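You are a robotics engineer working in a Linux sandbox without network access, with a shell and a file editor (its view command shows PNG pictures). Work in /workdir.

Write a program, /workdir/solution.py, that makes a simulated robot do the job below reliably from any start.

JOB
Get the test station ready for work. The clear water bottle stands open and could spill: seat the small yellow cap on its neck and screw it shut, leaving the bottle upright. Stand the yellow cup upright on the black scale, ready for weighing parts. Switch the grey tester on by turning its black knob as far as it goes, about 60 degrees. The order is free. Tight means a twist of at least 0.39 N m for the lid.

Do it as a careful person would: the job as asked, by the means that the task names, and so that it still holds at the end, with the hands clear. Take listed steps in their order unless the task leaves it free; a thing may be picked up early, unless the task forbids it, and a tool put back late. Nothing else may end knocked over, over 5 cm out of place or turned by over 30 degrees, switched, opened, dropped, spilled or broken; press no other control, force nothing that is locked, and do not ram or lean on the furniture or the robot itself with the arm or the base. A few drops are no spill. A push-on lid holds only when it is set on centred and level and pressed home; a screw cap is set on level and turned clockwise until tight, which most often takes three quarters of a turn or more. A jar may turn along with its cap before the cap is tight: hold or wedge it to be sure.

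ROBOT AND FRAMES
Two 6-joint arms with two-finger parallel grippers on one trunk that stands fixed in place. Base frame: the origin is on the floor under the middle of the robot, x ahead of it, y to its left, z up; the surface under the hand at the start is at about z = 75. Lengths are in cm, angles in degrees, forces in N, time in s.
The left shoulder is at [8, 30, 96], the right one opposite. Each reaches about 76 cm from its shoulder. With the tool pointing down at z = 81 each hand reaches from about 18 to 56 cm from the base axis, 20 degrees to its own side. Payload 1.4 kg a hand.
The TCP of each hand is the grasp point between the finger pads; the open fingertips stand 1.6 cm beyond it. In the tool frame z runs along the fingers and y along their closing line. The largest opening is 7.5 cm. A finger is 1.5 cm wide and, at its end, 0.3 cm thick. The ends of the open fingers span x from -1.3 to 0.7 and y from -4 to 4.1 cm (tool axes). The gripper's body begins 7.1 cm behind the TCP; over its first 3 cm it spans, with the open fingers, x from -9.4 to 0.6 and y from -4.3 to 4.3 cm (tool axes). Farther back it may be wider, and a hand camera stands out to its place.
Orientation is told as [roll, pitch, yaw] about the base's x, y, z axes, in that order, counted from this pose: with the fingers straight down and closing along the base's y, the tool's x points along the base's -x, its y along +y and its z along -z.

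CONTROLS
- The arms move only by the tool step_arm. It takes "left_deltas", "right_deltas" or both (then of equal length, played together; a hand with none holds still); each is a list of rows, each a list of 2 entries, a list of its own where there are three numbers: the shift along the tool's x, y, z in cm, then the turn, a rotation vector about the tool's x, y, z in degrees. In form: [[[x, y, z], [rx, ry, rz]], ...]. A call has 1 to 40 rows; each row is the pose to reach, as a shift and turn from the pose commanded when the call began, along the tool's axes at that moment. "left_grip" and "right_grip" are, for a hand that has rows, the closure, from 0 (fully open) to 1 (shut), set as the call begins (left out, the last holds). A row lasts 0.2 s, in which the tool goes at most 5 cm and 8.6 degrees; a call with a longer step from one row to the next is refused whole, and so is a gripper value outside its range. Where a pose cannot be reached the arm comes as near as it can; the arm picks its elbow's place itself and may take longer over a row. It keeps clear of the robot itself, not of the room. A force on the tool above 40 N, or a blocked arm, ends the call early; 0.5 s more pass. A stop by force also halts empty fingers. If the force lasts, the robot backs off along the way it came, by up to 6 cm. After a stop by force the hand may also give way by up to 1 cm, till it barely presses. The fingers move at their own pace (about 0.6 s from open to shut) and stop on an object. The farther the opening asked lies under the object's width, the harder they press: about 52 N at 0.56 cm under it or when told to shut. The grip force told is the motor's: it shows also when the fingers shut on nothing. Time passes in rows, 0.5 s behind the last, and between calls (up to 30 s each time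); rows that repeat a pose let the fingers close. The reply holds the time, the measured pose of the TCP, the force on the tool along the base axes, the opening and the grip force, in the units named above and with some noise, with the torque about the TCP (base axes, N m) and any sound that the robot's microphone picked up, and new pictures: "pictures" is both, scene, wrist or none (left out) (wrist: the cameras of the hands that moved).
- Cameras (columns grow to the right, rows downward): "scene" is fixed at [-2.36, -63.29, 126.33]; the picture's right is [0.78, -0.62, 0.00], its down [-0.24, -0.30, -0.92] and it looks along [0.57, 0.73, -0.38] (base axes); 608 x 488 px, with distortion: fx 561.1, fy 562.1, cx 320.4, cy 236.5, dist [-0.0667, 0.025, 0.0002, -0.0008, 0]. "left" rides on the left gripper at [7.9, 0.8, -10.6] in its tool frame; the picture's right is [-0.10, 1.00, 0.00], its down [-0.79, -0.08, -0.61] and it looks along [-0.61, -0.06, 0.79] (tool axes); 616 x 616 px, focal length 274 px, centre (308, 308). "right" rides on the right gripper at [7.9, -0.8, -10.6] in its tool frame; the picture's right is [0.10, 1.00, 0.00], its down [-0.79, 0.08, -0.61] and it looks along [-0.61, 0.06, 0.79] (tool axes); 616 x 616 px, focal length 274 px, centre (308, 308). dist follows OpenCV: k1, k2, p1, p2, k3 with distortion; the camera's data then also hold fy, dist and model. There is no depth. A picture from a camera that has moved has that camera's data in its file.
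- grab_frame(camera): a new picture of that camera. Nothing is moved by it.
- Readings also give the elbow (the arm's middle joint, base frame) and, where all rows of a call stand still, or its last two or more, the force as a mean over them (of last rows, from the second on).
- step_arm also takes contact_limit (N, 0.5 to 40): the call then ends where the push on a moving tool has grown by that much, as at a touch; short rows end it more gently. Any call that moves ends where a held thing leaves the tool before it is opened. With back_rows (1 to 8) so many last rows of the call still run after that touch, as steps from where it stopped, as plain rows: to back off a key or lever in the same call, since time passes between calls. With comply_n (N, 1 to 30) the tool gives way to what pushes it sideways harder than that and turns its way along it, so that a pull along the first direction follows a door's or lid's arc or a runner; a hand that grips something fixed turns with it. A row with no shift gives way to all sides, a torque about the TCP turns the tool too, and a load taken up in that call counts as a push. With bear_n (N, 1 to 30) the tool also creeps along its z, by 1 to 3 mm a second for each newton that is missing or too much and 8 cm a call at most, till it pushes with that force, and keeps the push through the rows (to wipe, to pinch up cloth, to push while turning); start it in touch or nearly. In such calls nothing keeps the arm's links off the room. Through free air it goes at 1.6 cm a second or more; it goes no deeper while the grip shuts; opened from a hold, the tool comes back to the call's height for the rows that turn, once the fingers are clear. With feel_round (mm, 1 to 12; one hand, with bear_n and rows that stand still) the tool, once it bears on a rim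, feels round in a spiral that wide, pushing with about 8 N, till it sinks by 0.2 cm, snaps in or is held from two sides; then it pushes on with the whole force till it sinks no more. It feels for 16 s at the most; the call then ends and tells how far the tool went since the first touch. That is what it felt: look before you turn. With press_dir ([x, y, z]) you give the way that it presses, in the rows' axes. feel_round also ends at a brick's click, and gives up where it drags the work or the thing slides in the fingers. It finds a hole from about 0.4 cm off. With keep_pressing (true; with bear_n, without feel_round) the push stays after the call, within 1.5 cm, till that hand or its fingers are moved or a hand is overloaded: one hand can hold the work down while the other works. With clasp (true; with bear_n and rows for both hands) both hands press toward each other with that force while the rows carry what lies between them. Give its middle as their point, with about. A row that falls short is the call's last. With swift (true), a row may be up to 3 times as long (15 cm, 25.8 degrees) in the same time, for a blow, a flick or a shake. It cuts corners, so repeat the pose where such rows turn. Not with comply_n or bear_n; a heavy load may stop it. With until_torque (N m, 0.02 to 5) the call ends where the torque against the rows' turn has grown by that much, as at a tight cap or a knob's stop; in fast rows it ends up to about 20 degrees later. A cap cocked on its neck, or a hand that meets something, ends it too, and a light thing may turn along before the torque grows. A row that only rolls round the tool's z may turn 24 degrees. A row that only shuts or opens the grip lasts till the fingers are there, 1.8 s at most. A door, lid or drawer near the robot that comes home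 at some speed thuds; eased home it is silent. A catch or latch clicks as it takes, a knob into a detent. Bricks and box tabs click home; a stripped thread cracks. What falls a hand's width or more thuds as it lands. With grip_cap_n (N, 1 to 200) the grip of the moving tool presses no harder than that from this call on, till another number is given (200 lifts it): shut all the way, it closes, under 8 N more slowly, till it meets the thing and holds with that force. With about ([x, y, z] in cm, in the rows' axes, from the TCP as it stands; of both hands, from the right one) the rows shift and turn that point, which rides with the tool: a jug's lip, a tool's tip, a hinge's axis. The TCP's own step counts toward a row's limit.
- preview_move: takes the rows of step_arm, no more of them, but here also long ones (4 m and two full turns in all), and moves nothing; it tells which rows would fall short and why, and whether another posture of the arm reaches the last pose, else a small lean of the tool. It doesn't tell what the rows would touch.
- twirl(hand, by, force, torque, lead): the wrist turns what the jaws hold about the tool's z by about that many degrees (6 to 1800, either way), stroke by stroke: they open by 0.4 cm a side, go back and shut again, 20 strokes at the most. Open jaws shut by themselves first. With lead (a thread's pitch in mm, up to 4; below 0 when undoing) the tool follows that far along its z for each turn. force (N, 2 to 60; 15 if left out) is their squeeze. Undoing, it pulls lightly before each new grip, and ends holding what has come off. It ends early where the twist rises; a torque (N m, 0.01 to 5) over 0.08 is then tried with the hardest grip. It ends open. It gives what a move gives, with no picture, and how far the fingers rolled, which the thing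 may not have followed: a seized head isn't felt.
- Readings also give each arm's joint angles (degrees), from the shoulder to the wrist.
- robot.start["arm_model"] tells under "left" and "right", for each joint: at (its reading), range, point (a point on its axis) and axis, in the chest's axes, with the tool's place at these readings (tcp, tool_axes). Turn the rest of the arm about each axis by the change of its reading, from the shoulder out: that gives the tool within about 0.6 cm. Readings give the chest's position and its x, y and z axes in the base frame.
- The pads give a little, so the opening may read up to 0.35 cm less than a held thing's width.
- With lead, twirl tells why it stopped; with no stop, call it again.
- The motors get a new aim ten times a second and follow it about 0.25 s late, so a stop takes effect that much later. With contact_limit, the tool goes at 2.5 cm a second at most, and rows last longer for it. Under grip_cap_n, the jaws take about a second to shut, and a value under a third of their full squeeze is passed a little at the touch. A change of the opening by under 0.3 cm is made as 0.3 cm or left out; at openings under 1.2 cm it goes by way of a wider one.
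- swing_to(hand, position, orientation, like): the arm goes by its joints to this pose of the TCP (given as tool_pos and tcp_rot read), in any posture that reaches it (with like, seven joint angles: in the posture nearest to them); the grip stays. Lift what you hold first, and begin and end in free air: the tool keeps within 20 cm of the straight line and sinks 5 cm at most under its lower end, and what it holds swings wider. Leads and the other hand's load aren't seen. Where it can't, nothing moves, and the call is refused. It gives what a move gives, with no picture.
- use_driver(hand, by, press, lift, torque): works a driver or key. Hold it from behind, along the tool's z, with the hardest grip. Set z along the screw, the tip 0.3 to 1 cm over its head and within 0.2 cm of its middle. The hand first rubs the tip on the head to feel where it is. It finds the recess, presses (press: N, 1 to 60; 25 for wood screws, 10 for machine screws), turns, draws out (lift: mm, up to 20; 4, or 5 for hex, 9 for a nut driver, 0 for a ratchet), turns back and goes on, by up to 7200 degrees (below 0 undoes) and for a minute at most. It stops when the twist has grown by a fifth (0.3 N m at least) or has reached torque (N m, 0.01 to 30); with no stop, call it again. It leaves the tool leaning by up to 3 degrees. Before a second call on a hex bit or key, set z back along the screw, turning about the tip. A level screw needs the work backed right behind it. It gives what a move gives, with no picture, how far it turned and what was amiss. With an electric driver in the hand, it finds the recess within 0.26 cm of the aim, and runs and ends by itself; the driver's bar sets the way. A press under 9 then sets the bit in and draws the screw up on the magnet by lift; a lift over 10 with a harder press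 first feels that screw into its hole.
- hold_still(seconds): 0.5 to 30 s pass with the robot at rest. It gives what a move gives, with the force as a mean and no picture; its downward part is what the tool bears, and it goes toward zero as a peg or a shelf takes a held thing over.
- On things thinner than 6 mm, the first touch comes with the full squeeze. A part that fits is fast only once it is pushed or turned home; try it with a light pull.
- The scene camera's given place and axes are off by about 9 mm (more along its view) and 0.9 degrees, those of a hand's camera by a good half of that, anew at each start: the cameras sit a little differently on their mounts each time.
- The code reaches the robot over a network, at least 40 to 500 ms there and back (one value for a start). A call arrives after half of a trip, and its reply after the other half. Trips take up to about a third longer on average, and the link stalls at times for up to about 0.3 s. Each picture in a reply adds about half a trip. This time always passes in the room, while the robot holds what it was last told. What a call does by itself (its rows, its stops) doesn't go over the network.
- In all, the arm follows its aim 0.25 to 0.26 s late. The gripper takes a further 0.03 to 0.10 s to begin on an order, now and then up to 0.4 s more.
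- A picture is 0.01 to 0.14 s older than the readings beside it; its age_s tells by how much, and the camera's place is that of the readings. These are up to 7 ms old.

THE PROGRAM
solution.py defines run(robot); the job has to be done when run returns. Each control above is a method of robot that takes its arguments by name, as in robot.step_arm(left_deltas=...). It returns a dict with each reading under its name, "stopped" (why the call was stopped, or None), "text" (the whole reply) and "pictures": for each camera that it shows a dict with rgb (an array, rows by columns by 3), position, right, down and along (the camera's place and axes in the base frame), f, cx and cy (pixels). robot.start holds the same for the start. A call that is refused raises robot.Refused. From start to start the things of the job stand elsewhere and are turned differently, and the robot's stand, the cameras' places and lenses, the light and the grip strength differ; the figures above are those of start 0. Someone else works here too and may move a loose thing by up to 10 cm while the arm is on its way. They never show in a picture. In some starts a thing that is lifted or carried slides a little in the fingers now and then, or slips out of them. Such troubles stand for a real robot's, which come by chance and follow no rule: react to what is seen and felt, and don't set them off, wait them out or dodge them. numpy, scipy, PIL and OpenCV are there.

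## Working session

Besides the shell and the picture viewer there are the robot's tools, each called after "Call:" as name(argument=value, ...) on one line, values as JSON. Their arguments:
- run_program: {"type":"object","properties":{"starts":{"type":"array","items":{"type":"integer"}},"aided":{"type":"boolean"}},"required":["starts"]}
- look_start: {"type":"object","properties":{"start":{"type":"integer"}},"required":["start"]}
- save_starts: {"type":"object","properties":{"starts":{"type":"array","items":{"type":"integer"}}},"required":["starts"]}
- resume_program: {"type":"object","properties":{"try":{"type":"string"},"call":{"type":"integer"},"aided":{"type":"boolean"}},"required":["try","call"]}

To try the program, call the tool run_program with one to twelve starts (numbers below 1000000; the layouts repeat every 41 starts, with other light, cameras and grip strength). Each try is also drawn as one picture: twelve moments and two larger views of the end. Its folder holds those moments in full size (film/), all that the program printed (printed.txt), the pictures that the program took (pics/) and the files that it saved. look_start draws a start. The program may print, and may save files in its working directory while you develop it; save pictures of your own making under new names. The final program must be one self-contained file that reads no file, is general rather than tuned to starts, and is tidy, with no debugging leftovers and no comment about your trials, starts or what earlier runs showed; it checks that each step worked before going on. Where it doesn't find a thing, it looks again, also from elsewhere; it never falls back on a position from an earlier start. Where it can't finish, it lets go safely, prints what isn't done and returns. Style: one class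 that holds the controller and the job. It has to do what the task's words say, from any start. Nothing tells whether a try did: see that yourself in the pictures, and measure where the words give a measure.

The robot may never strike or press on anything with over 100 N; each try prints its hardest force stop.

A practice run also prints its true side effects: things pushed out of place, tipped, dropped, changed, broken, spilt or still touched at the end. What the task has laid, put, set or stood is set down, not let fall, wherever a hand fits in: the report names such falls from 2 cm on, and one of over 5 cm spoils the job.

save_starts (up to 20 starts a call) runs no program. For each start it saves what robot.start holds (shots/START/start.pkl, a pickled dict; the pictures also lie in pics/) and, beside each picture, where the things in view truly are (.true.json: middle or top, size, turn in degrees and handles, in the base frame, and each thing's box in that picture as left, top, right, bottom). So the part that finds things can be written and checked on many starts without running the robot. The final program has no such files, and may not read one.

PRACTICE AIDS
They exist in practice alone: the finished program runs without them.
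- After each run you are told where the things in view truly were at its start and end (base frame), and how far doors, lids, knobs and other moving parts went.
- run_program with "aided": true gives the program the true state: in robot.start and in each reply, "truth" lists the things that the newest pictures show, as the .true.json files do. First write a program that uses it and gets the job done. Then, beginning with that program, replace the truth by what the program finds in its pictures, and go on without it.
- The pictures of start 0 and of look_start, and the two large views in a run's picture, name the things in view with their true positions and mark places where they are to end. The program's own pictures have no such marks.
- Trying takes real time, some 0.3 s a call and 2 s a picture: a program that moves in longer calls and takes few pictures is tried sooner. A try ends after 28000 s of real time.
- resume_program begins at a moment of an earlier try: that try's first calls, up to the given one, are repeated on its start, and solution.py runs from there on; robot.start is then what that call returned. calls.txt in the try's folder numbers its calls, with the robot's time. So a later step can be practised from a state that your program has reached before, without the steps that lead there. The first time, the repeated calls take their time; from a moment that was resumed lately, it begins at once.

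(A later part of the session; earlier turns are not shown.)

```bash
cd /workdir; sed -n 77,250p runs/023_start221/log.txt | grep -v "  route" | sed 's/ |.*//; s/miss \(\[[^]]*\]\) \[[^]]*\]/\1/; s/  */ /g' | cut -c1-190
```

```text
== close_bottle
== take right bottle [0. 0. 11. 0. 85. 0.] 49.92962634855271
56 144s grip r 7.5 -> 7.49 0.1
57 149s go r [52.7 -0.1 87.9 10.1 66.4 33.8] [-0.07 -0.05 -0.05] F [6 5 -4] Tz -0.1 0.03 gap 7.49 
58 153s go r [44.2 16.4 88.7 49.6 84.7 -0.3] [0.06 0.02 -0.24] F [-1 -3 2] Tz -0.02 0.03 gap 7.49 
59 look r bottle[-0.08 0.11]
60 157s go r [47.1 20. 86.5 49.9 85.1 0.1] [-0.01 0.05 0.02] F [-3 -4 3] Tz -0.02 0.03 gap 7.49 
61 look r
!! take the bottle is not where it was
== recover
== close_bottle
== search bottle
62 161s go r [47.1 20. 95.6 50.1 85.5 0.4] [0.04 0. 0.1 ] F [0 -1 -3] Tz 0.01 0.02 gap 7.49 
63 163s go r [47.1 20. 101.3 50.2 85. 0.3] [0.04 -0.06 -0.12] F [0 0 -3] Tz 0.01 0.05 gap 7.49 
64 165s go r [47. 20. 108.6 50.2 85. 0.3] [-0.03 -0.01 0.14] F [-4 -4 -4] Tz 0.09 0.06 gap 7.49 
65 172s go r [30. -37.9 104. -14.8 24.9 0.1] [0.01 0.08 -0.03] F [-1 1 -2] Tz -0.08 0.05 gap 7.49 
66 176s go l [42.1 20. 104.1 41.3 29.9 -0.7] [0.05 -0.03 0.1 ] F [-3 2 -2] Tz -0.03 -0.07 gap 7.49 
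67 look l cap[-0.02 0.15] tester[0.35 0.33] bottle[-0.07 0.07]
68 183s go l [29.9 38. 103.9 14.8 25. -0.3] [-0.06 -0.03 -0.11] F [2 0 2] Tz 0.07 -0.06 gap 7.49 
== take right bottle [0. 0. 11. 0. 85. 0.] 49.91339525349407
69 184s grip r 7.5 -> 7.49 0.1
70 192s go r [44.2 16.4 88.9 50.1 84.7 -0.3] [0.04 0.02 -0.1 ] F [-2 -2 1] Tz -0.03 0.03 gap 7.49 
71 look r bottle[-0.05 0.1 ]
72 196s go r [47.1 19.9 86.4 49.9 85.1 -0.2] [-0.06 -0.04 -0.17] F [-4 -4 2] Tz 0.01 0.06 gap 7.49 
73 197s go r [47. 19.9 86.4 49.9 85.2 0.3] [-0.03 0.06 -0.07] F [-2 -4 2] Tz 0.0 0.04 gap 7.49 
74 199s go r [47.2 19.8 86.4 49.8 85.3 -0. ] [0.04 -0.06 -0.08] F [-2 -3 1] Tz -0.04 0.04 gap 7.49 
75 200s go r [47. 20. 86.4 49.9 85.3 -0. ] [-0.09 0.05 -0.07] F [-1 -2 2] Tz 0.03 0.03 gap 7.49 
76 look r
!! take the bottle is not where it was
== recover
== close_bottle
== search bottle
77 204s go r [47. 20.1 95.5 50.2 85.6 0.2] [-0.01 0.05 0.12] F [-1 -2 -3] Tz 0.07 0.05 gap 7.49 
78 206s go r [47. 20. 101.4 49.8 85.6 0.1] [0. -0.01 -0.01] F [1 1 -2] Tz 0.03 0.07 gap 7.49 
79 208s go r [47.1 20. 108.4 50.3 85.5 0.3] [0.11 -0.02 -0.01] F [0 0 -2] Tz 0.0 0.06 gap 7.49 
80 216s go r [30.1 -38. 103.9 -15.2 25.2 -0.1] [0.07 -0. -0.07] F [-2 2 -3] Tz -0.1 0.04 gap 7.49 
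81 219s go l [42. 19.9 104. 41.9 29.8 -0.2] [-0.03 -0.05 -0.02] F [-5 5 -4] Tz -0.07 0.0 gap 7.49 
82 look l cap[-0.03 0.16] tester[0.34 0.33] bottle[-0.06 0.09]
83 226s go l [29.9 38.1 104. 15.3 25.1 0.1] [-0.08 0.09 -0.05] F [1 -1 2] Tz 0.07 -0.03 gap 7.49 
== take right bottle [0. 0. 11. 0. 85. 0.] 49.91898417640236
84 227s grip r 7.5 -> 7.49 0.1
85 235s go r [44.1 16.5 88.7 49.8 84.3 -0.2] [-0.1 0.02 -0.3 ] F [-2 -3 2] Tz -0.06 0.07 gap 7.49 
86 look r bottle[-0.04 0.12]
87 239s go r [47.1 20. 86.4 50. 85. 0.1] [-0.02 0.09 -0.11] F [-4 -4 3] Tz -0.03 0.05 gap 7.49 
88 look r bottle[-0.04 0.11]
89 244s go r [50.6 24.1 85.9 49.8 85.1 -0. ] [-0.04 -0.04 -0.17] F [-5 -5 2] Tz -0.03 0.07 gap 7.49 
90 245s go r [50.7 24.1 85.9 49.8 85.4 -0. ] [0.05 -0.02 -0.04] F [-2 0 0] Tz -0.06 0.04 gap 7.49 
91 246s grip r 0.0 -> 6.09 23.5
92 249s go r [50.2 23.5 86.1 49.9 81.8 0. ] [-0.42 -0.55 -2.79] F [5 5 -6] Tz -0.04 0.04 gap 6.05 
93 look r
 true bottle [50.2, 23.4, 85.7] -67.0 0 
93 grasp bottle sup [0. 0.93 0.85] [0. 0.6 1. ] centre [0.65 0.08 0.37] was [0.64 0.08 0.38] true [0.52 -0.01 -0.09] turn [-0. -0.1 0. ]
== put_down right
94 255s go r [43. 13.2 86.1 49.7 69.5 -0.3] [-0.9 -0.68 -2.62] F [3 6 -6] Tz -0.03 0.02 gap 6.05 
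95 look r cap[-0.05 0.16]
 true bottle [42.8, 13.1, 85.8] -64.0 7 
95 grasp bottle sup [0. 0.67 0.62] [0. 0.58 1. ] centre [0.76 -0.41 -0.05] was [0.66 -0.18 0.25] true [0.06 -0.05 -0.21] turn [-0.5 -1.7 1.1]
96 259s go r [43. 13.1 85.8 49.1 68. -0.9] [-0.85 -1.09 -2.91] F [-1 -3 -7] Tz 0.02 0.05 gap 6.05 
97 look r cap[0.48 0.81]
 true bottle [42.9, 12.8, 85.8] -64.0 6 
97 grasp bottle sup [0. 0.65 0.54] [0. 1. 1.] centre [1.19 0.68 3. ] was [1.19 0.67 3. ] true [0.11 -0.16 -0.27] turn [1. -0.1 0.2]
98 264s go r [42.2 10.7 85.8 49. 70.6 6.8] [-0.67 -0.83 -2.44] F [1 2 -6] Tz 0.02 0.04 gap 6.05 
99 265s go r [42.2 10.7 85.9 49.3 71.3 7.3] [-0.73 -0.91 -2.23] F [1 3 -6] Tz -0.02 0.04 gap 6.05 
100 266s go r [42.3 10.8 86.4 49.2 72.5 7.7] [-0.52 -0.68 -1.78] F [0 0 -6] Tz -0.04 0.06 gap 6.05 
101 268s go r [42.2 11. 86.6 49.7 72.8 7.4] [-0.61 -0.51 -1.6 ] F [2 1 -7] Tz -0.04 0.06 gap 6.05 
102 271s go r [42.5 11.4 85.6 49.6 73.8 7.7] [-0.36 -0.19 -0.97] F [-3 -5 0] Tz 0.03 0.01 gap 6.02 
== let_go right
103 272s grip r 7.5 -> 7.49 0.1
104 275s go r [39.6 8.1 88.9 49.9 79.6 7.6] [0.26 0.41 1.51] F [2 3 -3] Tz 0.03 0.07 gap 7.49 
105 look r cap[0.64 0.89] bottle[1.02 1.25]
105 planned 4.3s ('right', np.float64(61.94445066408789), array([-0.65, 0. , 1.78, 0. , 42. , 0. ]), np.float64(-66.6267636216016)) 
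== take right bottle [0. 0. 11. 0. 85. 0.] 61.94445066408789
106 277s grip r 7.5 -> 7.49 0.1
107 280s go r [38.1 4.9 89.5 61.8 86.3 -0.4] [0.2 0.17 0.63] F [2 2 2] Tz 0.0 0.04 gap 7.49 
108 look r cap[1.35 1.04] bottle[0.92 1.22]
109 284s go r [40.2 8.8 86.9 61.9 86. -0.3] [0.22 0.17 0.51] F [-2 -2 2] Tz 0.04 0.01 gap 7.49 
110 286s go r [39.9 8.7 86.3 62.3 84.7 0.3] [-0.07 -0.01 -0.12] F [-1 0 2] Tz -0.06 0.05 gap 7.49 
111 look r cap[1.03 0.85] bottle[0.57 0.86]
112 290s go r [42.2 13.2 85.9 61.9 85. 0. ] [-0.01 0.06 -0.05] F [-2 -3 3] Tz 0.05 0.06 gap 7.49 
113 292s grip r 0.0 -> 5.92 28.7
== take left cap [-0.65 0. 1.78 0. 42. 0. ] -66.6267636216016
114 294s grip l 5.3 -> 5.49 0.1
115 300s go l [59.6 19.8 83.7 -66.5 41.7 -0.1] [0. -0.01 -0.17] F [-9 0 0] Tz 0.07 0.04 gap 5.21 
116 look l cap[0.11 0.22] scale[58.1 -25.4] tester[0.24 0.38]
 true bottle [41.7, 12.3, 85.7] -53.0 0 
117 304s go l [59.1 17.9 79.2 -67.8 41.8 -1.2] [-0.18 0.04 -0.22] F [0 0 2] Tz -0.05 0.0 gap 5.21 
118 306s go l [59.1 17.8 79.2 -67.7 42.4 -1.3] [-0.14 -0.02 -0.19] F [1 -1 -2] Tz 0.05 -0.01 gap 5.21 
119 307s go l [59.7 17.7 79.8 -66.7 43. 0.4] [0.43 -0.14 0.41] F [10 1 -3] Tz -0.05 -0.02 gap 5.21 
120 308s go l [59.2 17.8 79.4 -67.4 41.6 -0.7] [-0.06 0.01 -0. ] F [-2 0 1] Tz 0.0 -0.02 gap 5.21 
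121 look l cap[0.14 0.17] scale[58.1 -25.4] tester[0.25 0.36]
 true bottle [41.7, 12.4, 85.7] -53.0 0 
122 312s go l [58.9 17.8 76.8 -67.7 41.5 -1.5] [-0.38 0.06 -0.08] F [-3 1 5] Tz 0.01 0.02 gap 5.18 
123 313s go l [58.9 17.8 76.8 -67.4 41.7 -1.1] [-0.37 -0.01 -0.08] F [4 1 2] Tz 0.01 0.02 gap 5.18 
124 315s go l [58.9 17.8 76.8 -66.9 41.8 -0.7] [-0.34 0.03 -0.11] F [3 1 3] Tz 0.02 0.02 gap 5.18 
125 316s go l [59.5 17.6 77. -65.4 42.6 1.3] [0.27 -0.18 0.09] F [-1 0 1] Tz -0.02 -0.03 gap 5.21 
126 318s grip l 0.0 -> 3.08 25.0
127 321s go l [59.7 17.7 80.9 -64.9 42.4 1.9] [0.07 0.11 -0.27] F [-1 0 -3] Tz 0.02 0.02 gap 3.08 
128 look l
 true cap [59.7, 17.0, 79.5] -135.0 0 
 true bottle [41.7, 12.4, 85.7] -53.0 0 
128 grasp cap sup [0.96] [0.6] centre [0.74 0.07 0.58] was [0.72 0.07 0.6 ] true [0.47 -0.3 1.49] turn [0.1 -2.3 -0.1]
== seat_cap left 4.857885161025049
129 327s go l [55.7 16.4 102.3 -24.6 30.9 3.8] [0.14 -0.05 -0.21] F [-6 3 -4] Tz -0.07 0.0 gap 3.08 
130 330s go l [42.1 12.9 105.1 4.7 42.2 1.5] [-0.04 -0.11 -0.11] F [3 -2 1] Tz -0.05 0.0 gap 3.08 
131 331s go l [42.2 13. 101.1 5.1 42.2 1.5] [0.08 0.02 -0.12] F [4 -4 2] Tz 0.02 -0.01 gap 3.08 
132 look l
 true cap [42.4, 12.7, 99.6] -65.0 0 
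 true bottle [41.7, 12.4, 85.7] -53.0 0 
132 grasp cap sup [0.96] [0.65] centre [0.42 0.04 1.34] was [0.43 0.05 1.33] true [0.83 -0.27 1.19] turn [0.2 1.6 0.4]
132 look l neck[0.25 0.31]
 true cap [42.4, 12.7, 99.6] -65.0 0 
 true bottle [41.7, 12.4, 85.7] -53.0 0 
133 335s go l [41.3 12.7 99.4 5.1 42.3 1.5] [-0.06 0.07 -0.04] F [3 -1 2] Tz -0.06 0.0 gap 3.08 
134 look l
 true cap [41.7, 12.6, 98.0] -65.0 1 
 true bottle [41.7, 12.4, 85.7] -53.0 0 
134 grasp cap sup [0.96] [0.65] centre [0.46 0.03 1.28] was [0.47 0.04 1.26] true [0.63 -0.12 1.25] turn [-0.5 1.9 -0.1]
134 look l neck[0.2 0.22]
 true cap [41.7, 12.6, 98.0] -65.0 1 
 true bottle [41.7, 12.4, 85.7] -53.0 0 
135 337s go l [41.4 12.5 99.4 4.7 42.5 1. ] [-0.05 -0.05 0.04] F [-3 2 -2] Tz -0.05 -0.04 gap 3.08 
136 look l
 true cap [41.7, 12.3, 98.1] -65.0 0 
 true bottle [41.7, 12.4, 85.7] -53.0 0 
136 grasp cap sup [0.96] [0.65] centre [0.48 0.04 1.25] was [0.49 0.05 1.23] true [0.65 -0.22 1.2 ] turn [-0.3 2. 0.3]
136 look l neck[0.19 0.21]
 true cap [41.7, 12.3, 98.1] -65.0 0 
 true bottle [41.7, 12.4, 85.7] -53.0 0 
137 340s go l [41.3 12.7 98.4 5.1 42.3 1.5] [-0.11 0.15 -0.13] F [0 -1 1] Tz 0.0 0.0 gap 3.08 
138 342s go l [41.4 12.5 98.4 4.9 42.5 1.3] [-0.01 -0.01 -0.11] F [1 0 2] Tz 0.0 -0.02 gap 3.08 
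139 343s go l [41.5 12.5 98.5 5.2 42.9 1.6] [0.03 -0.04 -0.02] F [-2 2 -2] Tz 0.0 0.0 gap 3.08 
140 346s go l [42.2 12.2 98.2 3.8 45.1 -0.1] [0.77 -0.3 1.67] F [-1 -1 8] Tz -0.03 -0.05 gap 3.08 
== tighten left 4.857885161025049 -60.14211483897495 [-0.65 0. 1.78 0. 42. 0. ]
141 348s grip l 0.0 -> 3.04 50.5
142 351s go l [42.1 11.7 98.2 -60.7 46.5 2.6] [0.47 -1.31 1.63] F [-4 -1 2] Tz 0.02 -0.06 gap 3.04 
143 look l tester[0.27 0.36]
 true cap [42.0, 10.8, 97.1] -132.0 3 
 true bottle [41.8, 12.5, 85.7] -54.0 0 
144 355s go l [42.1 12.4 98.3 -61.5 44.6 2.2] [0.47 -0.52 0.74] F [-3 0 1] Tz 0.03 -0.03 gap 3.04 
145 356s grip l 4.5 -> 4.55 0.0
146 359s go l [41.3 12.5 97.4 4.7 42.2 -0.1] [0.05 0.01 -0.03] F [-5 6 -3] Tz -0.13 -0.06 gap 4.55 
 TEXT 147 ['heard: crack, thud']
147 361s grip l 0.0 -> 2.06 52.0
!! tighten the cap is no longer on the neck
== recover
== let_go right
148 362s grip r 7.5 -> 7.49 0.0
149 365s go r [39.5 8.7 86.7 61.5 85.2 -0. ] [-0.08 0.18 0.28] F [2 2 -2] Tz -0.07 -0.04 gap 7.49 
== close_bottle
== search cap
150 368s go r [34.2 -1.4 91.9 62.7 71.6 -10.2] [0.03 0.04 0.05] F [4 5 -3] Tz -0.11 0.0 gap 7.49 
151 374s go r [30. -37.9 104. -14.6 24.8 0.2] [0.05 0.14 -0.04] F [-4 2 -5] Tz -0.01 -0.02 gap 7.49 
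 TEXT 152 ['stopped in row 4 (left hand): the held thing left the tool; the commanded pose is now the measured one']
!! drive the left arm was stopped: stopped in row 4 (left hand): the held thing left the tool; the commanded pose is now the measured one
== recover
153 379s go l [41.4 12.4 105.4 4.5 41.5 -0.5] [0.07 0.05 0.14] F [-3 3 -3] Tz 0.0 -0.02 gap 0.0 
154 383s go l [30. 38.1 103.9 14.8 25. -0.1] [0. 0.09 -0.09] F [-2 -2 -3] Tz 0.08 0.01 gap 0.0 
```

View /workdir/runs/023_start221/film.png

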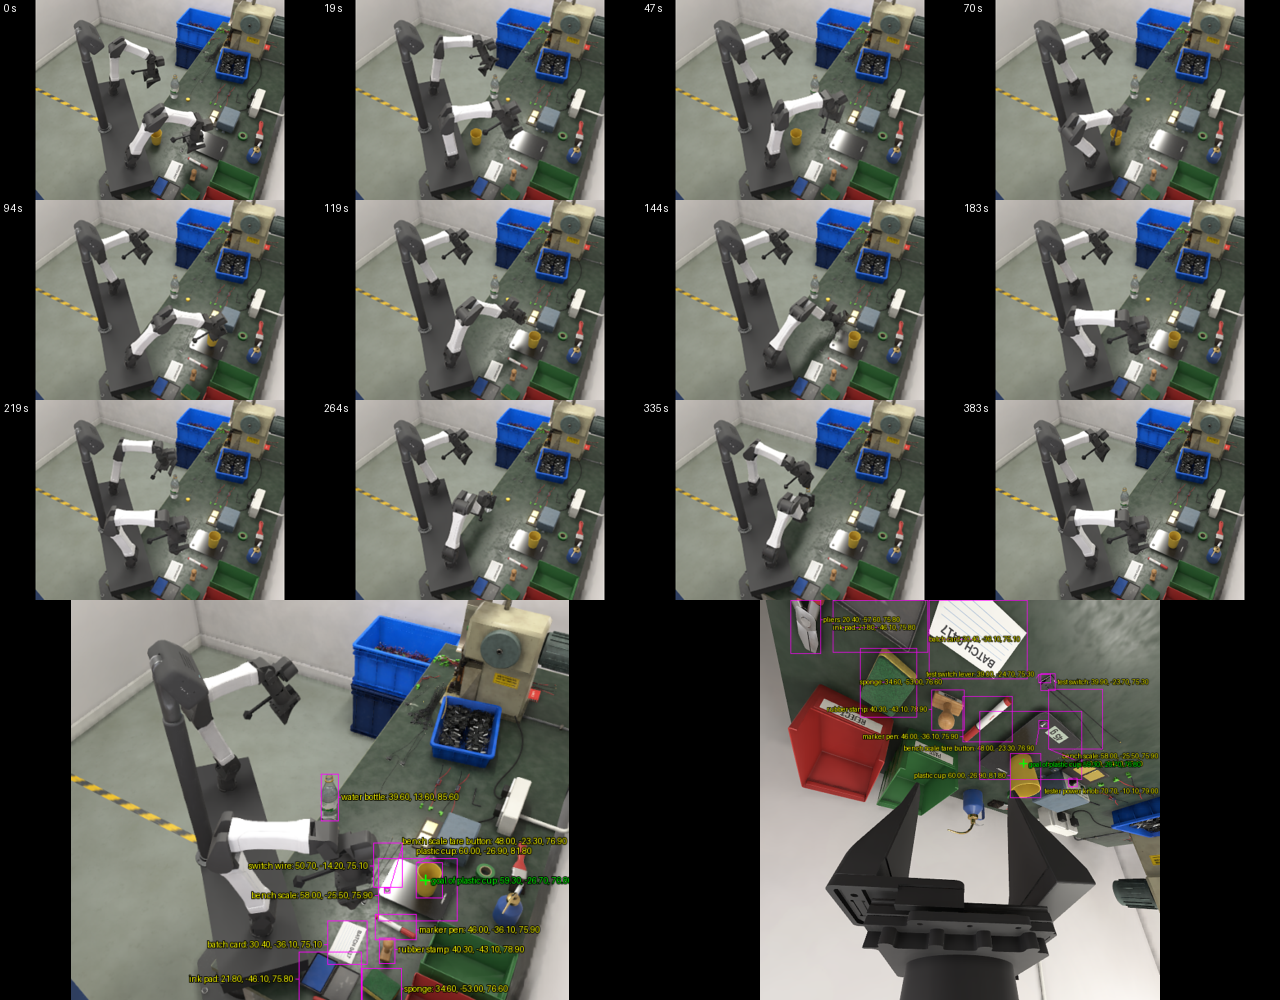

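```bash
cd /workdir; for r in runs/023_start205 runs/023_start233 runs/023_start231 runs/022_start205 runs/021_start233; do echo "#### $r"; n=$(grep -n "== tighten" $r/log.txt | head -1 | cut -d: -f1); sed -n "$((n-16)),$((n+12))p" $r/log.txt | grep -v "  route\|TEXT.*stops so far: 1, the hardest at 40 N'\]$" | sed 's/ |.*//; s/miss \(\[[^]]*\]\) \[[^]]*\]/\1/; s/  */ /g' | cut -c1-190 | awk '!s[$0]++'; done
```

```text
#### runs/023_start205
 TEXT 92 ['head pan, tilt: [-3.0, 55.0]']
92 look l
 true cap [60.1, 9.9, 98.0] -55.0 0 
 true bottle [60.8, 9.7, 85.7] -34.0 0 
92 grasp cap sup [0.92] [0.65] centre [-0.1 -0.27 1.67] was [-0.1 -0.29 1.66] true [0.68 -0.26 0.9 ] turn [1.1 1. -1.2]
92 look l neck[0.52 0.36]
 TEXT 93 ['head pan, tilt: [-3.0, 55.0]']
93 229s go l [59.9 10.2 98.1 5. 49.8 0.2] [-0.06 -0.01 -0.18] F [0 -1 2] Tz 0.05 0.02 gap 3.06 
 TEXT 94 ['head pan, tilt: [-3.0, 55.0]']
94 230s go l [60.2 10.2 98.4 4.9 50.6 -0.2] [0.21 -0.06 0.13] F [2 -1 0] Tz -0.04 0.08 gap 3.06 
 TEXT 95 ['head pan, tilt: [-3.0, 55.0]']
95 232s go l [60. 10.3 98.2 5.4 50. 0.2] [0.03 0.02 0.01] F [1 -1 0] Tz 0.01 0.02 gap 3.06 
 TEXT 96 ['head pan, tilt: [-3.0, 55.0]']
96 235s go l [60.4 10.1 97.4 4.4 51.4 -1. ] [0.39 -0.17 1.15] F [6 -4 5] Tz -0.02 0.03 gap 3.06 
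== tighten left 4.845654025619055 -60.154345974380945 [-0.78 0. 1.68 0. 50. 0. ]
 TEXT 97 ['head pan, tilt: [-3.0, 55.0]']
97 236s grip l 0.0 -> 3.06 50.3
 TEXT 98 ['head pan, tilt: [-3.0, 55.0]']
98 240s go l [60.8 10.7 97.2 -60.9 51.6 -0.5] [-0.14 -0.66 0.99] F [-4 -2 2] Tz 0.05 -0.03 gap 3.06 
 TEXT 99 ['head pan, tilt: [-3.0, 55.0]']
99 look l
 true cap [60.8, 9.8, 96.2] -121.0 0 
 true bottle [60.8, 9.8, 85.7] -34.0 0 
 TEXT 100 ['head pan, tilt: [-3.0, 55.0]']
100 244s go l [60.8 10.7 97.3 -62.3 50.7 -0.8] [-0.09 -0.63 0.01] F [-10 -1 -2] Tz 0.09 0.05 gap 3.06 
 TEXT 101 ['head pan, tilt: [-3.0, 55.0]']
101 246s grip l 4.5 -> 4.54 0.0
#### runs/023_start233
82 look l neck[0.26 -0.05]
 true cap [53.0, 2.7, 97.8] -115.0 5 
 true bottle [53.2, 2.8, 85.7] 2.0 0 
83 207s go l [52.7 2.7 99.1 6.3 46.5 -0.4] [0.01 0.02 -0.25] F [5 -4 0] Tz 0.02 0.0 gap 3.06 
84 208s go l [52.8 2.6 99.5 6.3 47.3 -0.8] [0.09 -0.06 0.15] F [5 -4 1] Tz -0.03 0.03 gap 3.06 
85 210s go l [52.8 2.6 99.6 5.9 47.2 -1.1] [0.05 -0.06 0.16] F [5 -4 2] Tz 0.02 -0.01 gap 3.06 
86 211s go l [52.7 2.8 99.4 6.4 46.8 -0.8] [-0.02 0.15 -0.05] F [3 -3 0] Tz 0.0 0.05 gap 3.06 
87 look l
 true cap [52.7, 2.7, 98.1] -115.0 1 
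87 grasp cap sup [0.96] [0.62] centre [0.36 -0.01 1.47] was [0.36 -0.03 1.46] true [1. -0.12 0.92] turn [1.3 0.5 -0.7]
87 look l neck[0.26 0.04]
88 214s go l [52.6 2.8 98.7 6.1 46.8 -0.7] [-0.01 -0. 0.06] F [3 -3 2] Tz 0.06 0.05 gap 3.06 
89 217s go l [52.9 2.7 98.3 4.8 48.7 -2.8] [0.29 -0.13 1.64] F [4 -4 4] Tz -0.01 0.01 gap 3.06 
== tighten left 6.049869360918944 -58.95013063908105 [-0.65 0. 1.78 0. 42. 0. ]
90 218s grip l 0.0 -> 3.03 53.0
91 222s go l [53.4 3.2 97.5 -58.5 48.3 0.1] [0.31 -0.32 0.85] F [-7 2 -2] Tz 0.07 -0.07 gap 3.03 
92 look l tester[0.24 0.08]
 true cap [53.2, 2.8, 96.3] 180.0 0 
93 225s go l [53.2 3.3 97.6 -58.7 47.7 -0.4] [0.24 -0.26 0.01] F [-4 2 -2] Tz -0.05 0.02 gap 3.03 
94 226s grip l 4.5 -> 4.53 0.1
95 229s go l [52.8 2.9 97.2 6.2 42.2 0.1] [0.04 0.1 -0.26] F [-8 8 -3] Tz -0.09 -0.06 gap 4.53 
96 230s grip l 0.0 -> 3.04 53.6
97 235s go l [53.1 3.3 97.1 -58.4 42.8 -0.1] [0.02 -0.04 0.61] F [-8 2 -1] Tz 0.09 -0.05 gap 3.04 
98 look l tester[0.26 0.08]
 true cap [53.2, 2.8, 96.2] 116.0 0 
#### runs/023_start231
 true cap [53.5, 12.5, 98.0] -90.0 1 
 true bottle [53.5, 12.4, 85.7] 87.0 0 
134 316s go l [53.5 12.5 99.2 -15.4 41.3 0. ] [0. -0.01 -0.09] F [-5 1 -2] Tz -0.01 0.02 gap 3.04 
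135 look l tester[0.31 -0.27]
 true cap [53.6, 12.4, 97.9] -90.0 1 
135 grasp None
135 look l neck[0.34 -0.02]
136 320s go l [53.4 12.4 98.6 -15.5 41.3 0.5] [-0. -0.07 0.08] F [4 -2 3] Tz 0.0 -0.01 gap 3.04 
137 322s go l [53.5 12.4 97.5 -15.7 41.7 -0.3] [0.08 -0.14 1.04] F [1 -1 7] Tz 0.04 0.03 gap 3.04 
== tighten left -15.405853907068938 -80.40585390706894 [-0.65 0. 1.78 0. 42. 0. ]
138 324s grip l 0.0 -> 3.02 50.5
139 328s go l [53.8 12.6 97.3 -79.2 42.8 0.2] [0.01 -0.23 0.87] F [-8 1 -2] Tz 0.1 -0.14 gap 3.02 
140 look l tester[0.31 -0.29]
 true cap [53.5, 12.4, 96.2] -154.0 0 
141 331s go l [53.8 12.6 97.5 -78.2 42.2 0.1] [0.01 -0.2 0.03] F [-2 2 -2] Tz -0.09 -0.05 gap 3.02 
142 332s grip l 4.5 -> 4.51 0.0
#### runs/022_start205
#### runs/021_start233grep: runs/022_start205/log.txt: No such file or directory
sed: invalid option -- '1'
Usage: sed [OPTION]... {script-only-if-no-other-script} [input-file]...

  -n, --quiet, --silent
                 suppress automatic printing of pattern space
      --debug
                 annotate program execution
  -e script, --expression=script
                 add the script to the commands to be executed
  -f script-file, --file=script-file
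                 add the contents of script-file to the commands to be executed
  --follow-symlinks
                 follow symlinks when processing in place
  -i[SUFFIX], --in-place[=SUFFIX]
                 edit files in place (makes backup if SUFFIX supplied)
  -l N, --line-length=N
                 specify the desired line-wrap length for the 'l' command
  --posix
                 disable all GNU extensions.
  -E, -r, --regexp-extended
                 use extended regular expressions in the script
                 (for portability use POSIX -E).
  -s, --separate
                 consider files as separate rather than as a single,
                 continuous long stream.
      --sandbox
                 operate in sandbox mode (disable e/r/w commands).
  -u, --unbuffered
                 load minimal amounts of data from the input files and flush
                 the output buffers more often
  -z, --null-data
                 separate lines by NUL characters
      --help     display this help and exit
      --version  output version information and exit

If no -e, --expression, -f, or --file option is given, then the first
non-option argument is taken as the sed script to interpret.  All
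remaining arguments are names of input files; if no input files are
specified, then the standard input is read.

GNU sed home page: <https://www.gnu.org/software/sed/>.
General help using GNU software: <https://www.gnu.org/gethelp/>.
sed: invalid option -- '1'
Usage: sed [OPTION]... {script-only-if-no-other-script} [input-file]...

  -n, --quiet, --silent
                 suppress automatic printing of pattern space
      --debug
                 annotate program execution
  -e script, --expression=script
                 add the script to the commands to be executed
  -f script-file, --file=script-file
                 add the contents of script-file to the commands to be executed
  --follow-symlinks
                 follow symlinks when processing in place
  -i[SUFFIX], --in-place[=SUFFIX]
                 edit files in place (makes backup if SUFFIX supplied)
  -l N, --line-length=N
                 specify the desired line-wrap length for the 'l' command
  --posix
                 disable all GNU extensions.
  -E, -r, --regexp-extended
                 use extended regular expressions in the script
                 (for portability use POSIX -E).
  -s, --separate
                 consider files as separate rather than as a single,
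                 continuous long stream.
      --sandbox
                 operate in sandbox mode (disable e/r/w commands).
  -u, --unbuffered
                 load minimal amounts of data from the input files and flush
                 the output buffers more often
  -z, --null-data
                 separate lines by NUL characters
      --help     display this help and exit
      --version  output version information and exit

If no -e, --expression, -f, or --file option is given, then the first
non-option argument is taken as the sed script to interpret.  All
remaining arguments are names of input files; if no input files are
specified, then the standard input is read.

GNU sed home page: <https://www.gnu.org/software/sed/>.
General help using GNU software: <https://www.gnu.org/gethelp/>.
```

```bash
cd /workdir; sed -n 79,400p runs/023_start231/log.txt | grep -v "  route\|TEXT.*stops so far: 1, the hardest at 40 N'\]$" | sed 's/ |.*//; s/miss \(\[[^]]*\]\) \[[^]]*\]/\1/; s/  */ /g' | cut -c1-170 | awk '!s[$0]++' | awk 'NR<62 || NR>105'
```

```text
== close_bottle
== take right bottle [0. 0. 11. 0. 85. 0.] 43.66303047436141
58 148s grip r 7.5 -> 7.48 0.0
59 152s go r [61.5 -6.4 88.7 -9.7 52.6 66.9] [-0.08 -0.05 0.06] F [-2 -1 -2] Tz -0.04 0.01 gap 7.48 
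60 157s go r [51.5 16.3 88.6 43.5 84.3 0.1] [-0.01 0. -0.42] F [-2 -4 2] Tz 0.0 0.04 gap 7.48 
61 look r cap[0.23 0.04] bottle[0.14 -0.15]
62 162s go r [54.5 19.3 86.2 43.6 84.9 -0.1] [-0.12 -0.06 -0.27] F [-7 -6 3] Tz -0.05 0.0 gap 7.48 
63 163s go r [54.6 19.4 86.4 44.1 85.4 0. ] [-0.01 0.05 -0.07] F [-4 -3 1] Tz 0.0 0.03 gap 7.48 
64 look r bottle[0.19 -0.11]
65 168s go r [58.5 23.1 85.7 43.7 84.9 0. ] [-0.15 -0.08 -0.34] F [-6 -6 3] Tz 0.05 -0.01 gap 7.48 
66 169s go r [58.7 23.2 86.1 43.7 86. -0.1] [0.08 -0.01 0.11] F [-1 0 1] Tz 0.04 -0.02 gap 7.48 
67 171s grip r 0.0 -> 6.05 29.6
68 174s go r [58.3 22.8 86.5 43.8 82.3 -0.1] [-0.4 -0.41 -2.6 ] F [6 7 -4] Tz 0.01 0.03 gap 6.03 
69 look r cap[0.21 -0.05]
 true bottle [58.1, 22.9, 85.7] 82.0 2 
69 grasp bottle sup [0. 0.8 1. ] [0. 0.62 1. ] centre [0.61 0.09 0.87] was [0.61 0.09 0.88] true [0.66 0.22 -0.07] turn [-0.8 -0. -0.1]
== put_down right
70 180s go r [52.1 11.7 86.4 42.8 76.6 -0.3] [-0.92 -0.11 -2.39] F [3 5 -6] Tz -0.05 0.01 gap 5.9 
71 look r cap[0.22 -0.05]
 true bottle [52.0, 11.9, 85.8] 91.0 19 
71 grasp bottle sup [0. 0.5 0.69] [0. 0.88 1. ] centre [1.08 -0.06 2.56] was [1.08 -0.13 2.53] true [0.52 0.14 0.23] turn [0.4 0.2 -0.3]
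72 184s go r [50.9 10.2 86.4 41.8 75.2 -0.6] [-0.77 -0.8 -3.04] F [4 3 -7] Tz 0.01 0.0 gap 5.9 
73 look r
 true bottle [50.9, 10.3, 85.9] 90.0 17 
73 grasp bottle sup [0. 0.45 0.54] [0. 0.88 1. ] centre [1.06 -0.03 2.58] was [1.05 -0.18 2.62] true [0.52 0.09 0.22] turn [-0. -0.2 -0.8]
74 188s go r [51.1 10.6 86.3 41.9 77.2 -0.6] [-0.5 -0.39 -1.57] F [-4 -4 1] Tz 0.03 0.05 gap 5.88 
75 189s go r [51. 10.7 86.4 41.8 77.4 -0.6] [-0.48 -0.32 -1.43] F [0 0 -4] Tz 0.06 0.03 gap 5.9 
76 191s go r [51.2 10.4 86.5 41.5 77.4 -0.6] [-0.3 -0.51 -1.4 ] F [2 0 -4] Tz 0.04 0.01 gap 5.9 
77 192s go r [51. 10.7 86.5 41.8 77.4 -0.6] [-0.51 -0.23 -1.35] F [1 0 -9] Tz 0.04 0.07 gap 5.9 
78 195s go r [51.6 10.9 86.2 41.7 80.7 -0.7] [0.09 -0.05 -0.05] F [-4 -3 3] Tz -0.09 -0.01 gap 5.9 
== let_go right
79 196s grip r 7.5 -> 7.5 0.1
80 199s go r [48.3 7.8 89.2 41.8 85.7 -0.8] [0.42 0.27 1.46] F [3 3 -2] Tz -0.04 0.02 gap 7.5 
81 look r bottle[0.18 -0.01]
81 planned 4.5s ('right', np.float64(41.57099887386178), array([-0.65, 0. , 1.78, 0. , 42. , 0. ]), np.float64(-66.13529791981483)) 
== take right bottle [0. 0. 11. 0. 85. 0.] 41.57099887386178
82 202s grip r 7.5 -> 7.5 0.0
83 204s go r [46.5 5.9 90.3 41.7 87.7 -0.2] [0.28 0.28 1.32] F [4 4 -5] Tz -0.05 0.02 gap 7.5 
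84 look r bottle[0.16 -0.03]
85 208s go r [49.8 8.7 86.8 41.3 85.9 0.1] [0.21 0.04 0.34] F [-4 -3 3] Tz -0.03 -0.02 gap 7.5 
86 210s go r [49.5 8.7 86.3 41.9 85. 0.1] [-0.11 0.05 -0.1 ] F [0 0 1] Tz 0.0 0.03 gap 7.5 
87 211s go r [49.5 8.8 86.5 41.5 85.5 0. ] [-0.02 0.09 0.09] F [-1 -2 2] Tz -0.03 -0.03 gap 7.5 
88 213s go r [49.6 8.6 86.3 41.5 85.1 0.1] [0.02 -0.09 -0.21] F [-1 0 2] Tz -0.05 -0.02 gap 7.5 
89 look r bottle[0.11 -0.04]
90 217s go r [53.6 12.3 86. 41.6 85.3 -0. ] [-0.02 0.04 -0. ] F [-3 -2 3] Tz 0.04 0.03 gap 7.5 
91 219s grip r 0.0 -> 5.88 29.7
== take left cap [-0.65 0. 1.78 0. 42. 0. ] -66.13529791981483
92 220s grip l 5.3 -> 5.33 0.1
93 227s go l [62.6 23.9 88.7 -58.2 45. 12.2] [0.02 0.08 -0.3 ] F [-8 -1 -1] Tz 0.07 0.0 gap 5.33 
94 229s go l [65.6 19. 83.4 -66.2 41.8 -0.3] [-0.19 0.09 -0.45] F [-16 2 -1] Tz -0.06 0.0 gap 5.33 
95 look l scale[65.3 -25.6] cap[0.54 -0.18] tester[0.35 -0.22]
 true bottle [53.5, 12.4, 85.7] 87.0 0 
 TEXT 96 ['stops so far: 1, the hardest at 40 N', 'stopped in row 10 (left hand): the force on the tool passed its limit at 40 N (the readings are from after the stop); t
!! drive the left arm was stopped: stopped in row 10 (left hand): the force on the tool passed its limit at 40 N (the readings are from after the stop); the commanded pos
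== recover
97 234s grip r 7.5 -> 7.48 0.0
98 237s go r [49.8 8.6 87.1 41.6 86.4 -0.1] [0.15 -0.05 0.69] F [4 2 -3] Tz 0.01 -0.04 gap 7.48 
98 planned 0.5s ('right', np.float64(41.34789246346549), array([-0.65, 0. , 1.78, 0. , 42. , 0. ]), np.float64(-60.18111199287071)) 
99 240s go l [64.9 21.5 82.1 -64.2 40.5 -15.9] [0.2 -0.27 0.91] F [14 0 -2] Tz -0.04 -0.02 gap 5.33 
100 245s go l [45.1 29. 97.8 -23.6 40.1 0.2] [0.1 -0.14 0.61] F [4 0 3] Tz -0.02 -0.04 gap 5.33 
101 248s go l [29.8 37.8 103.9 14.1 26.5 -1. ] [-0.22 -0.24 -0.15] F [0 -1 -3] Tz -0.06 -0.01 gap 5.33 
135 look l tester[0.31 -0.27]
 true cap [53.6, 12.4, 97.9] -90.0 1 
135 grasp None
135 look l neck[0.34 -0.02]
136 320s go l [53.4 12.4 98.6 -15.5 41.3 0.5] [-0. -0.07 0.08] F [4 -2 3] Tz 0.0 -0.01 gap 3.04 
137 322s go l [53.5 12.4 97.5 -15.7 41.7 -0.3] [0.08 -0.14 1.04] F [1 -1 7] Tz 0.04 0.03 gap 3.04 
== tighten left -15.405853907068938 -80.40585390706894 [-0.65 0. 1.78 0. 42. 0. ]
138 324s grip l 0.0 -> 3.02 50.5
139 328s go l [53.8 12.6 97.3 -79.2 42.8 0.2] [0.01 -0.23 0.87] F [-8 1 -2] Tz 0.1 -0.14 gap 3.02 
140 look l tester[0.31 -0.29]
 true cap [53.5, 12.4, 96.2] -154.0 0 
141 331s go l [53.8 12.6 97.5 -78.2 42.2 0.1] [0.01 -0.2 0.03] F [-2 2 -2] Tz -0.09 -0.05 gap 3.02 
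142 332s grip l 4.5 -> 4.51 0.0
143 335s go l [53.1 12.5 97.8 -14.5 43.1 1.3] [-0.1 -0.04 0.3 ] F [-3 2 -2] Tz -0.09 -0.07 gap 4.51 
144 337s grip l 0.0 -> 3.04 50.7
145 340s go l [53.8 12.8 97.5 -78.1 43.3 1.4] [0.03 -0.17 1.06] F [-10 2 0] Tz 0.12 -0.13 gap 3.04 
146 look l tester[0.31 -0.29]
 true cap [53.6, 12.4, 96.2] 143.0 1 
 true bottle [53.6, 12.4, 85.7] 87.0 0 
147 343s go l [53.8 12.9 97.7 -77.6 43. 0.5] [0.02 -0.15 0.23] F [3 2 1] Tz -0.11 0.0 gap 3.04 
148 344s grip l 4.5 -> 4.54 0.0
149 348s go l [53.2 12.5 97.8 -14.8 43.2 1. ] [-0.06 -0.03 0.34] F [2 0 0] Tz -0.1 -0.04 gap 4.54 
150 349s grip l 0.0 -> 3.02 51.1
151 353s go l [53.8 12.9 97.6 -78.7 42.6 0.8] [0.01 -0.08 0.56] F [-11 1 0] Tz 0.13 -0.12 gap 3.02 
152 look l tester[0.31 -0.29]
 true cap [53.5, 12.4, 96.1] 81.0 0 
153 356s go l [53.8 12.9 97.7 -78.3 42.6 0.4] [0.05 -0.11 0.24] F [8 0 4] Tz -0.12 -0.01 gap 3.02 
154 357s grip l 4.5 -> 4.54 0.1
155 360s go l [53.2 12.4 98.1 -14.5 43.6 0.9] [-0.02 -0.17 0.6 ] F [-2 0 -1] Tz -0.1 0.04 gap 4.54 
156 362s grip l 0.0 -> 3.02 50.8
157 366s go l [53.8 12.8 97.9 -78.1 43.2 0.9] [0.08 -0.22 0.86] F [1 0 -1] Tz 0.37 -0.3 gap 3.02 
158 look l tester[0.31 -0.29]
 true cap [53.6, 12.3, 96.0] 19.0 0 
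 true bottle [53.6, 12.4, 85.7] 86.0 0 
159 369s go l [53.7 12.9 97.9 -77.5 43.1 0.7] [0.01 -0.14 0.45] F [0 1 0] Tz -0.28 0.14 gap 3.02 
160 370s grip l 4.5 -> 4.51 0.0
161 373s go l [53.3 12.6 97.8 -14.8 43.2 0.7] [0.02 0.09 0.38] F [-1 1 0] Tz -0.05 -0.06 gap 4.51 
162 374s grip l 0.0 -> 3.04 51.9
 TEXT 163 ['stops so far: 1, the hardest at 40 N', 'stopped in row 15 (left hand): the held thing left the tool; the commanded pose is now the measured one']
163 379s go l [53.4 13.5 98.6 -78.2 42.2 1.2] [-0.35 0.48 1.57] F [2 0 2] Tz -0.02 0.05 gap 0.0 stopped in row 15 (left hand): the held thing left the tool; the commanded
164 380s go l [53.6 13.2 98.5 -79.7 43.1 1.6] [-0.14 0.2 1.4 ] F [-9 1 2] Tz 0.02 0.0 gap 0.0 
165 382s go l [53.7 13.2 98.5 -82.7 43.2 1.3] [-0.11 0.18 1.4 ] F [-11 2 1] Tz 0.11 -0.01 gap 0.0 
166 383s go l [53.8 13.2 98.5 -86. 43.3 1.1] [-0. 0.17 1.47] F [7 1 9] Tz 0.01 0.02 gap 0.0 
167 look l cup[0.12 -0.4 ] tester[0.31 -0.3 ]
 true cap [54.3, 11.7, 96.1] -2.0 2 
 true bottle [54.0, 11.9, 85.7] 85.0 2 
168 386s go l [53.8 13.2 98.6 -85.3 43.3 0.5] [-0.05 0.14 1.12] F [8 3 9] Tz -0.05 0.05 gap 0.0 
169 388s grip l 4.5 -> 4.54 0.0
170 391s go l [53.2 12.6 97.1 -15.2 41.5 0.1] [-0.03 0.04 -0.38] F [-1 1 -1] Tz -0.07 -0.06 gap 4.54 
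171 393s grip l 0.0 -> 3.04 51.1
 TEXT 172 ['stops so far: 1, the hardest at 40 N', 'stopped in row 14 (left hand): the held thing left the tool; the commanded pose is now the measured one']
172 397s go l [53.6 14.1 96.4 -70.8 39.5 -0. ] [-0.14 1.07 -0.69] F [2 -1 0] Tz 0.03 -0.01 gap 0.0 stopped in row 14 (left hand): the held thing left the tool; the comman
173 398s go l [53.6 13.8 96.5 -73.3 40.3 -0.7] [-0.06 0.79 -0.61] F [1 0 0] Tz 0.14 0.03 gap 0.0 
174 400s go l [53.6 13.8 96.4 -76. 40.3 -0.2] [-0.14 0.78 -0.64] F [-3 1 -1] Tz 0.12 0.0 gap 0.0 
175 401s go l [53.7 13.8 96.4 -79.7 40.6 -1.1] [-0.1 0.78 -0.66] F [-13 2 -4] Tz 0.09 0.05 gap 0.0 
176 402s go l [53.5 13.6 96.5 -82.7 40.7 -1.1] [-0.25 0.63 -0.58] F [-11 2 -5] Tz 0.07 -0.03 gap 0.0 
177 403s go l [53.6 13.6 96.5 -86.4 40.8 -1.6] [-0.23 0.56 -0.58] F [-10 0 -4] Tz 0.06 -0.04 gap 0.0 
178 look l tester[0.31 -0.3 ]
 true cap [54.8, 11.3, 96.1] -4.0 3 
 true bottle [54.3, 11.6, 85.8] 83.0 3 
179 407s go l [53.6 13.5 96.6 -87.3 40.7 -2. ] [-0.27 0.48 -0.91] F [-9 2 -4] Tz 0.05 -0.01 gap 0.0 
180 408s grip l 4.5 -> 4.51 0.2
181 411s go l [53.2 12.4 97.3 -16.4 41.7 -0.8] [-0.04 -0.16 -0.15] F [-1 2 0] Tz -0.05 -0.06 gap 4.54 
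182 413s grip l 0.0 -> 2.62 51.2
!! tighten the cap is no longer on the neck
183 414s grip r 7.5 -> 7.5 0.0
184 417s go r [50.6 7.6 87.4 36.3 85.8 4.8] [0.41 -0.48 0.76] F [4 2 -2] Tz 0.05 -0.05 gap 7.5 
== search cap
185 420s go r [40.8 5.3 93.8 35.3 85.4 10.4] [0.16 -0.18 0.8 ] F [2 0 -1] Tz 0.01 -0.06 gap 7.5 
186 427s go r [28.4 -38. 102.6 -10.4 23.5 7.6] [-1.56 -0.04 -1.37] F [-2 1 -2] Tz -0.06 -0.08 gap 7.5 
187 429s go l [52.2 12.3 103.7 -17.2 36.5 -1.4] [-0.86 0.38 -2.55] F [-6 4 -8] Tz -0.01 -0.06 gap 2.6 
 TEXT 188 ['heard: thud', 'stops so far: 1, the hardest at 40 N', 'stopped in row 7 (left hand): the held thing left the tool; the commanded pose is now the measured one'
!! drive the left arm was stopped: stopped in row 7 (left hand): the held thing left the tool; the commanded pose is now the measured one
189 435s go r [28.5 -38. 102.6 -10.5 23.2 7.3] [-1.53 -0.02 -1.45] F [-2 0 -3] Tz 0.03 0.03 gap 7.5 
190 436s go l [42.2 4.8 104.1 -14.5 15.7 -0.6] [0.21 -0.16 0.08] F [-2 2 -1] Tz -0.05 0.03 gap 0.0 
191 look l scale[65.2 -25.7] cup[0.11 -0.38]
192 440s go r [28.6 -37.9 102.6 -11.6 23.1 6.1] [-1.41 0.05 -1.4 ] F [-3 0 -2] Tz 0.0 0.02 gap 7.5 
193 444s go l [41.7 20.1 103.7 -72.3 14.4 -2.4] [-0.33 0.08 -0.29] F [-2 0 -2] Tz 0.07 0.01 gap 0.0 
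194 look l tester[0.3 -0.3]
195 450s go l [42.1 19.9 103.9 13.4 14.9 -0.7] [0.08 -0.09 -0.06] F [-2 1 -1] Tz -0.05 0.02 gap 0.0 
196 look l tester[0.29 -0.29]
```

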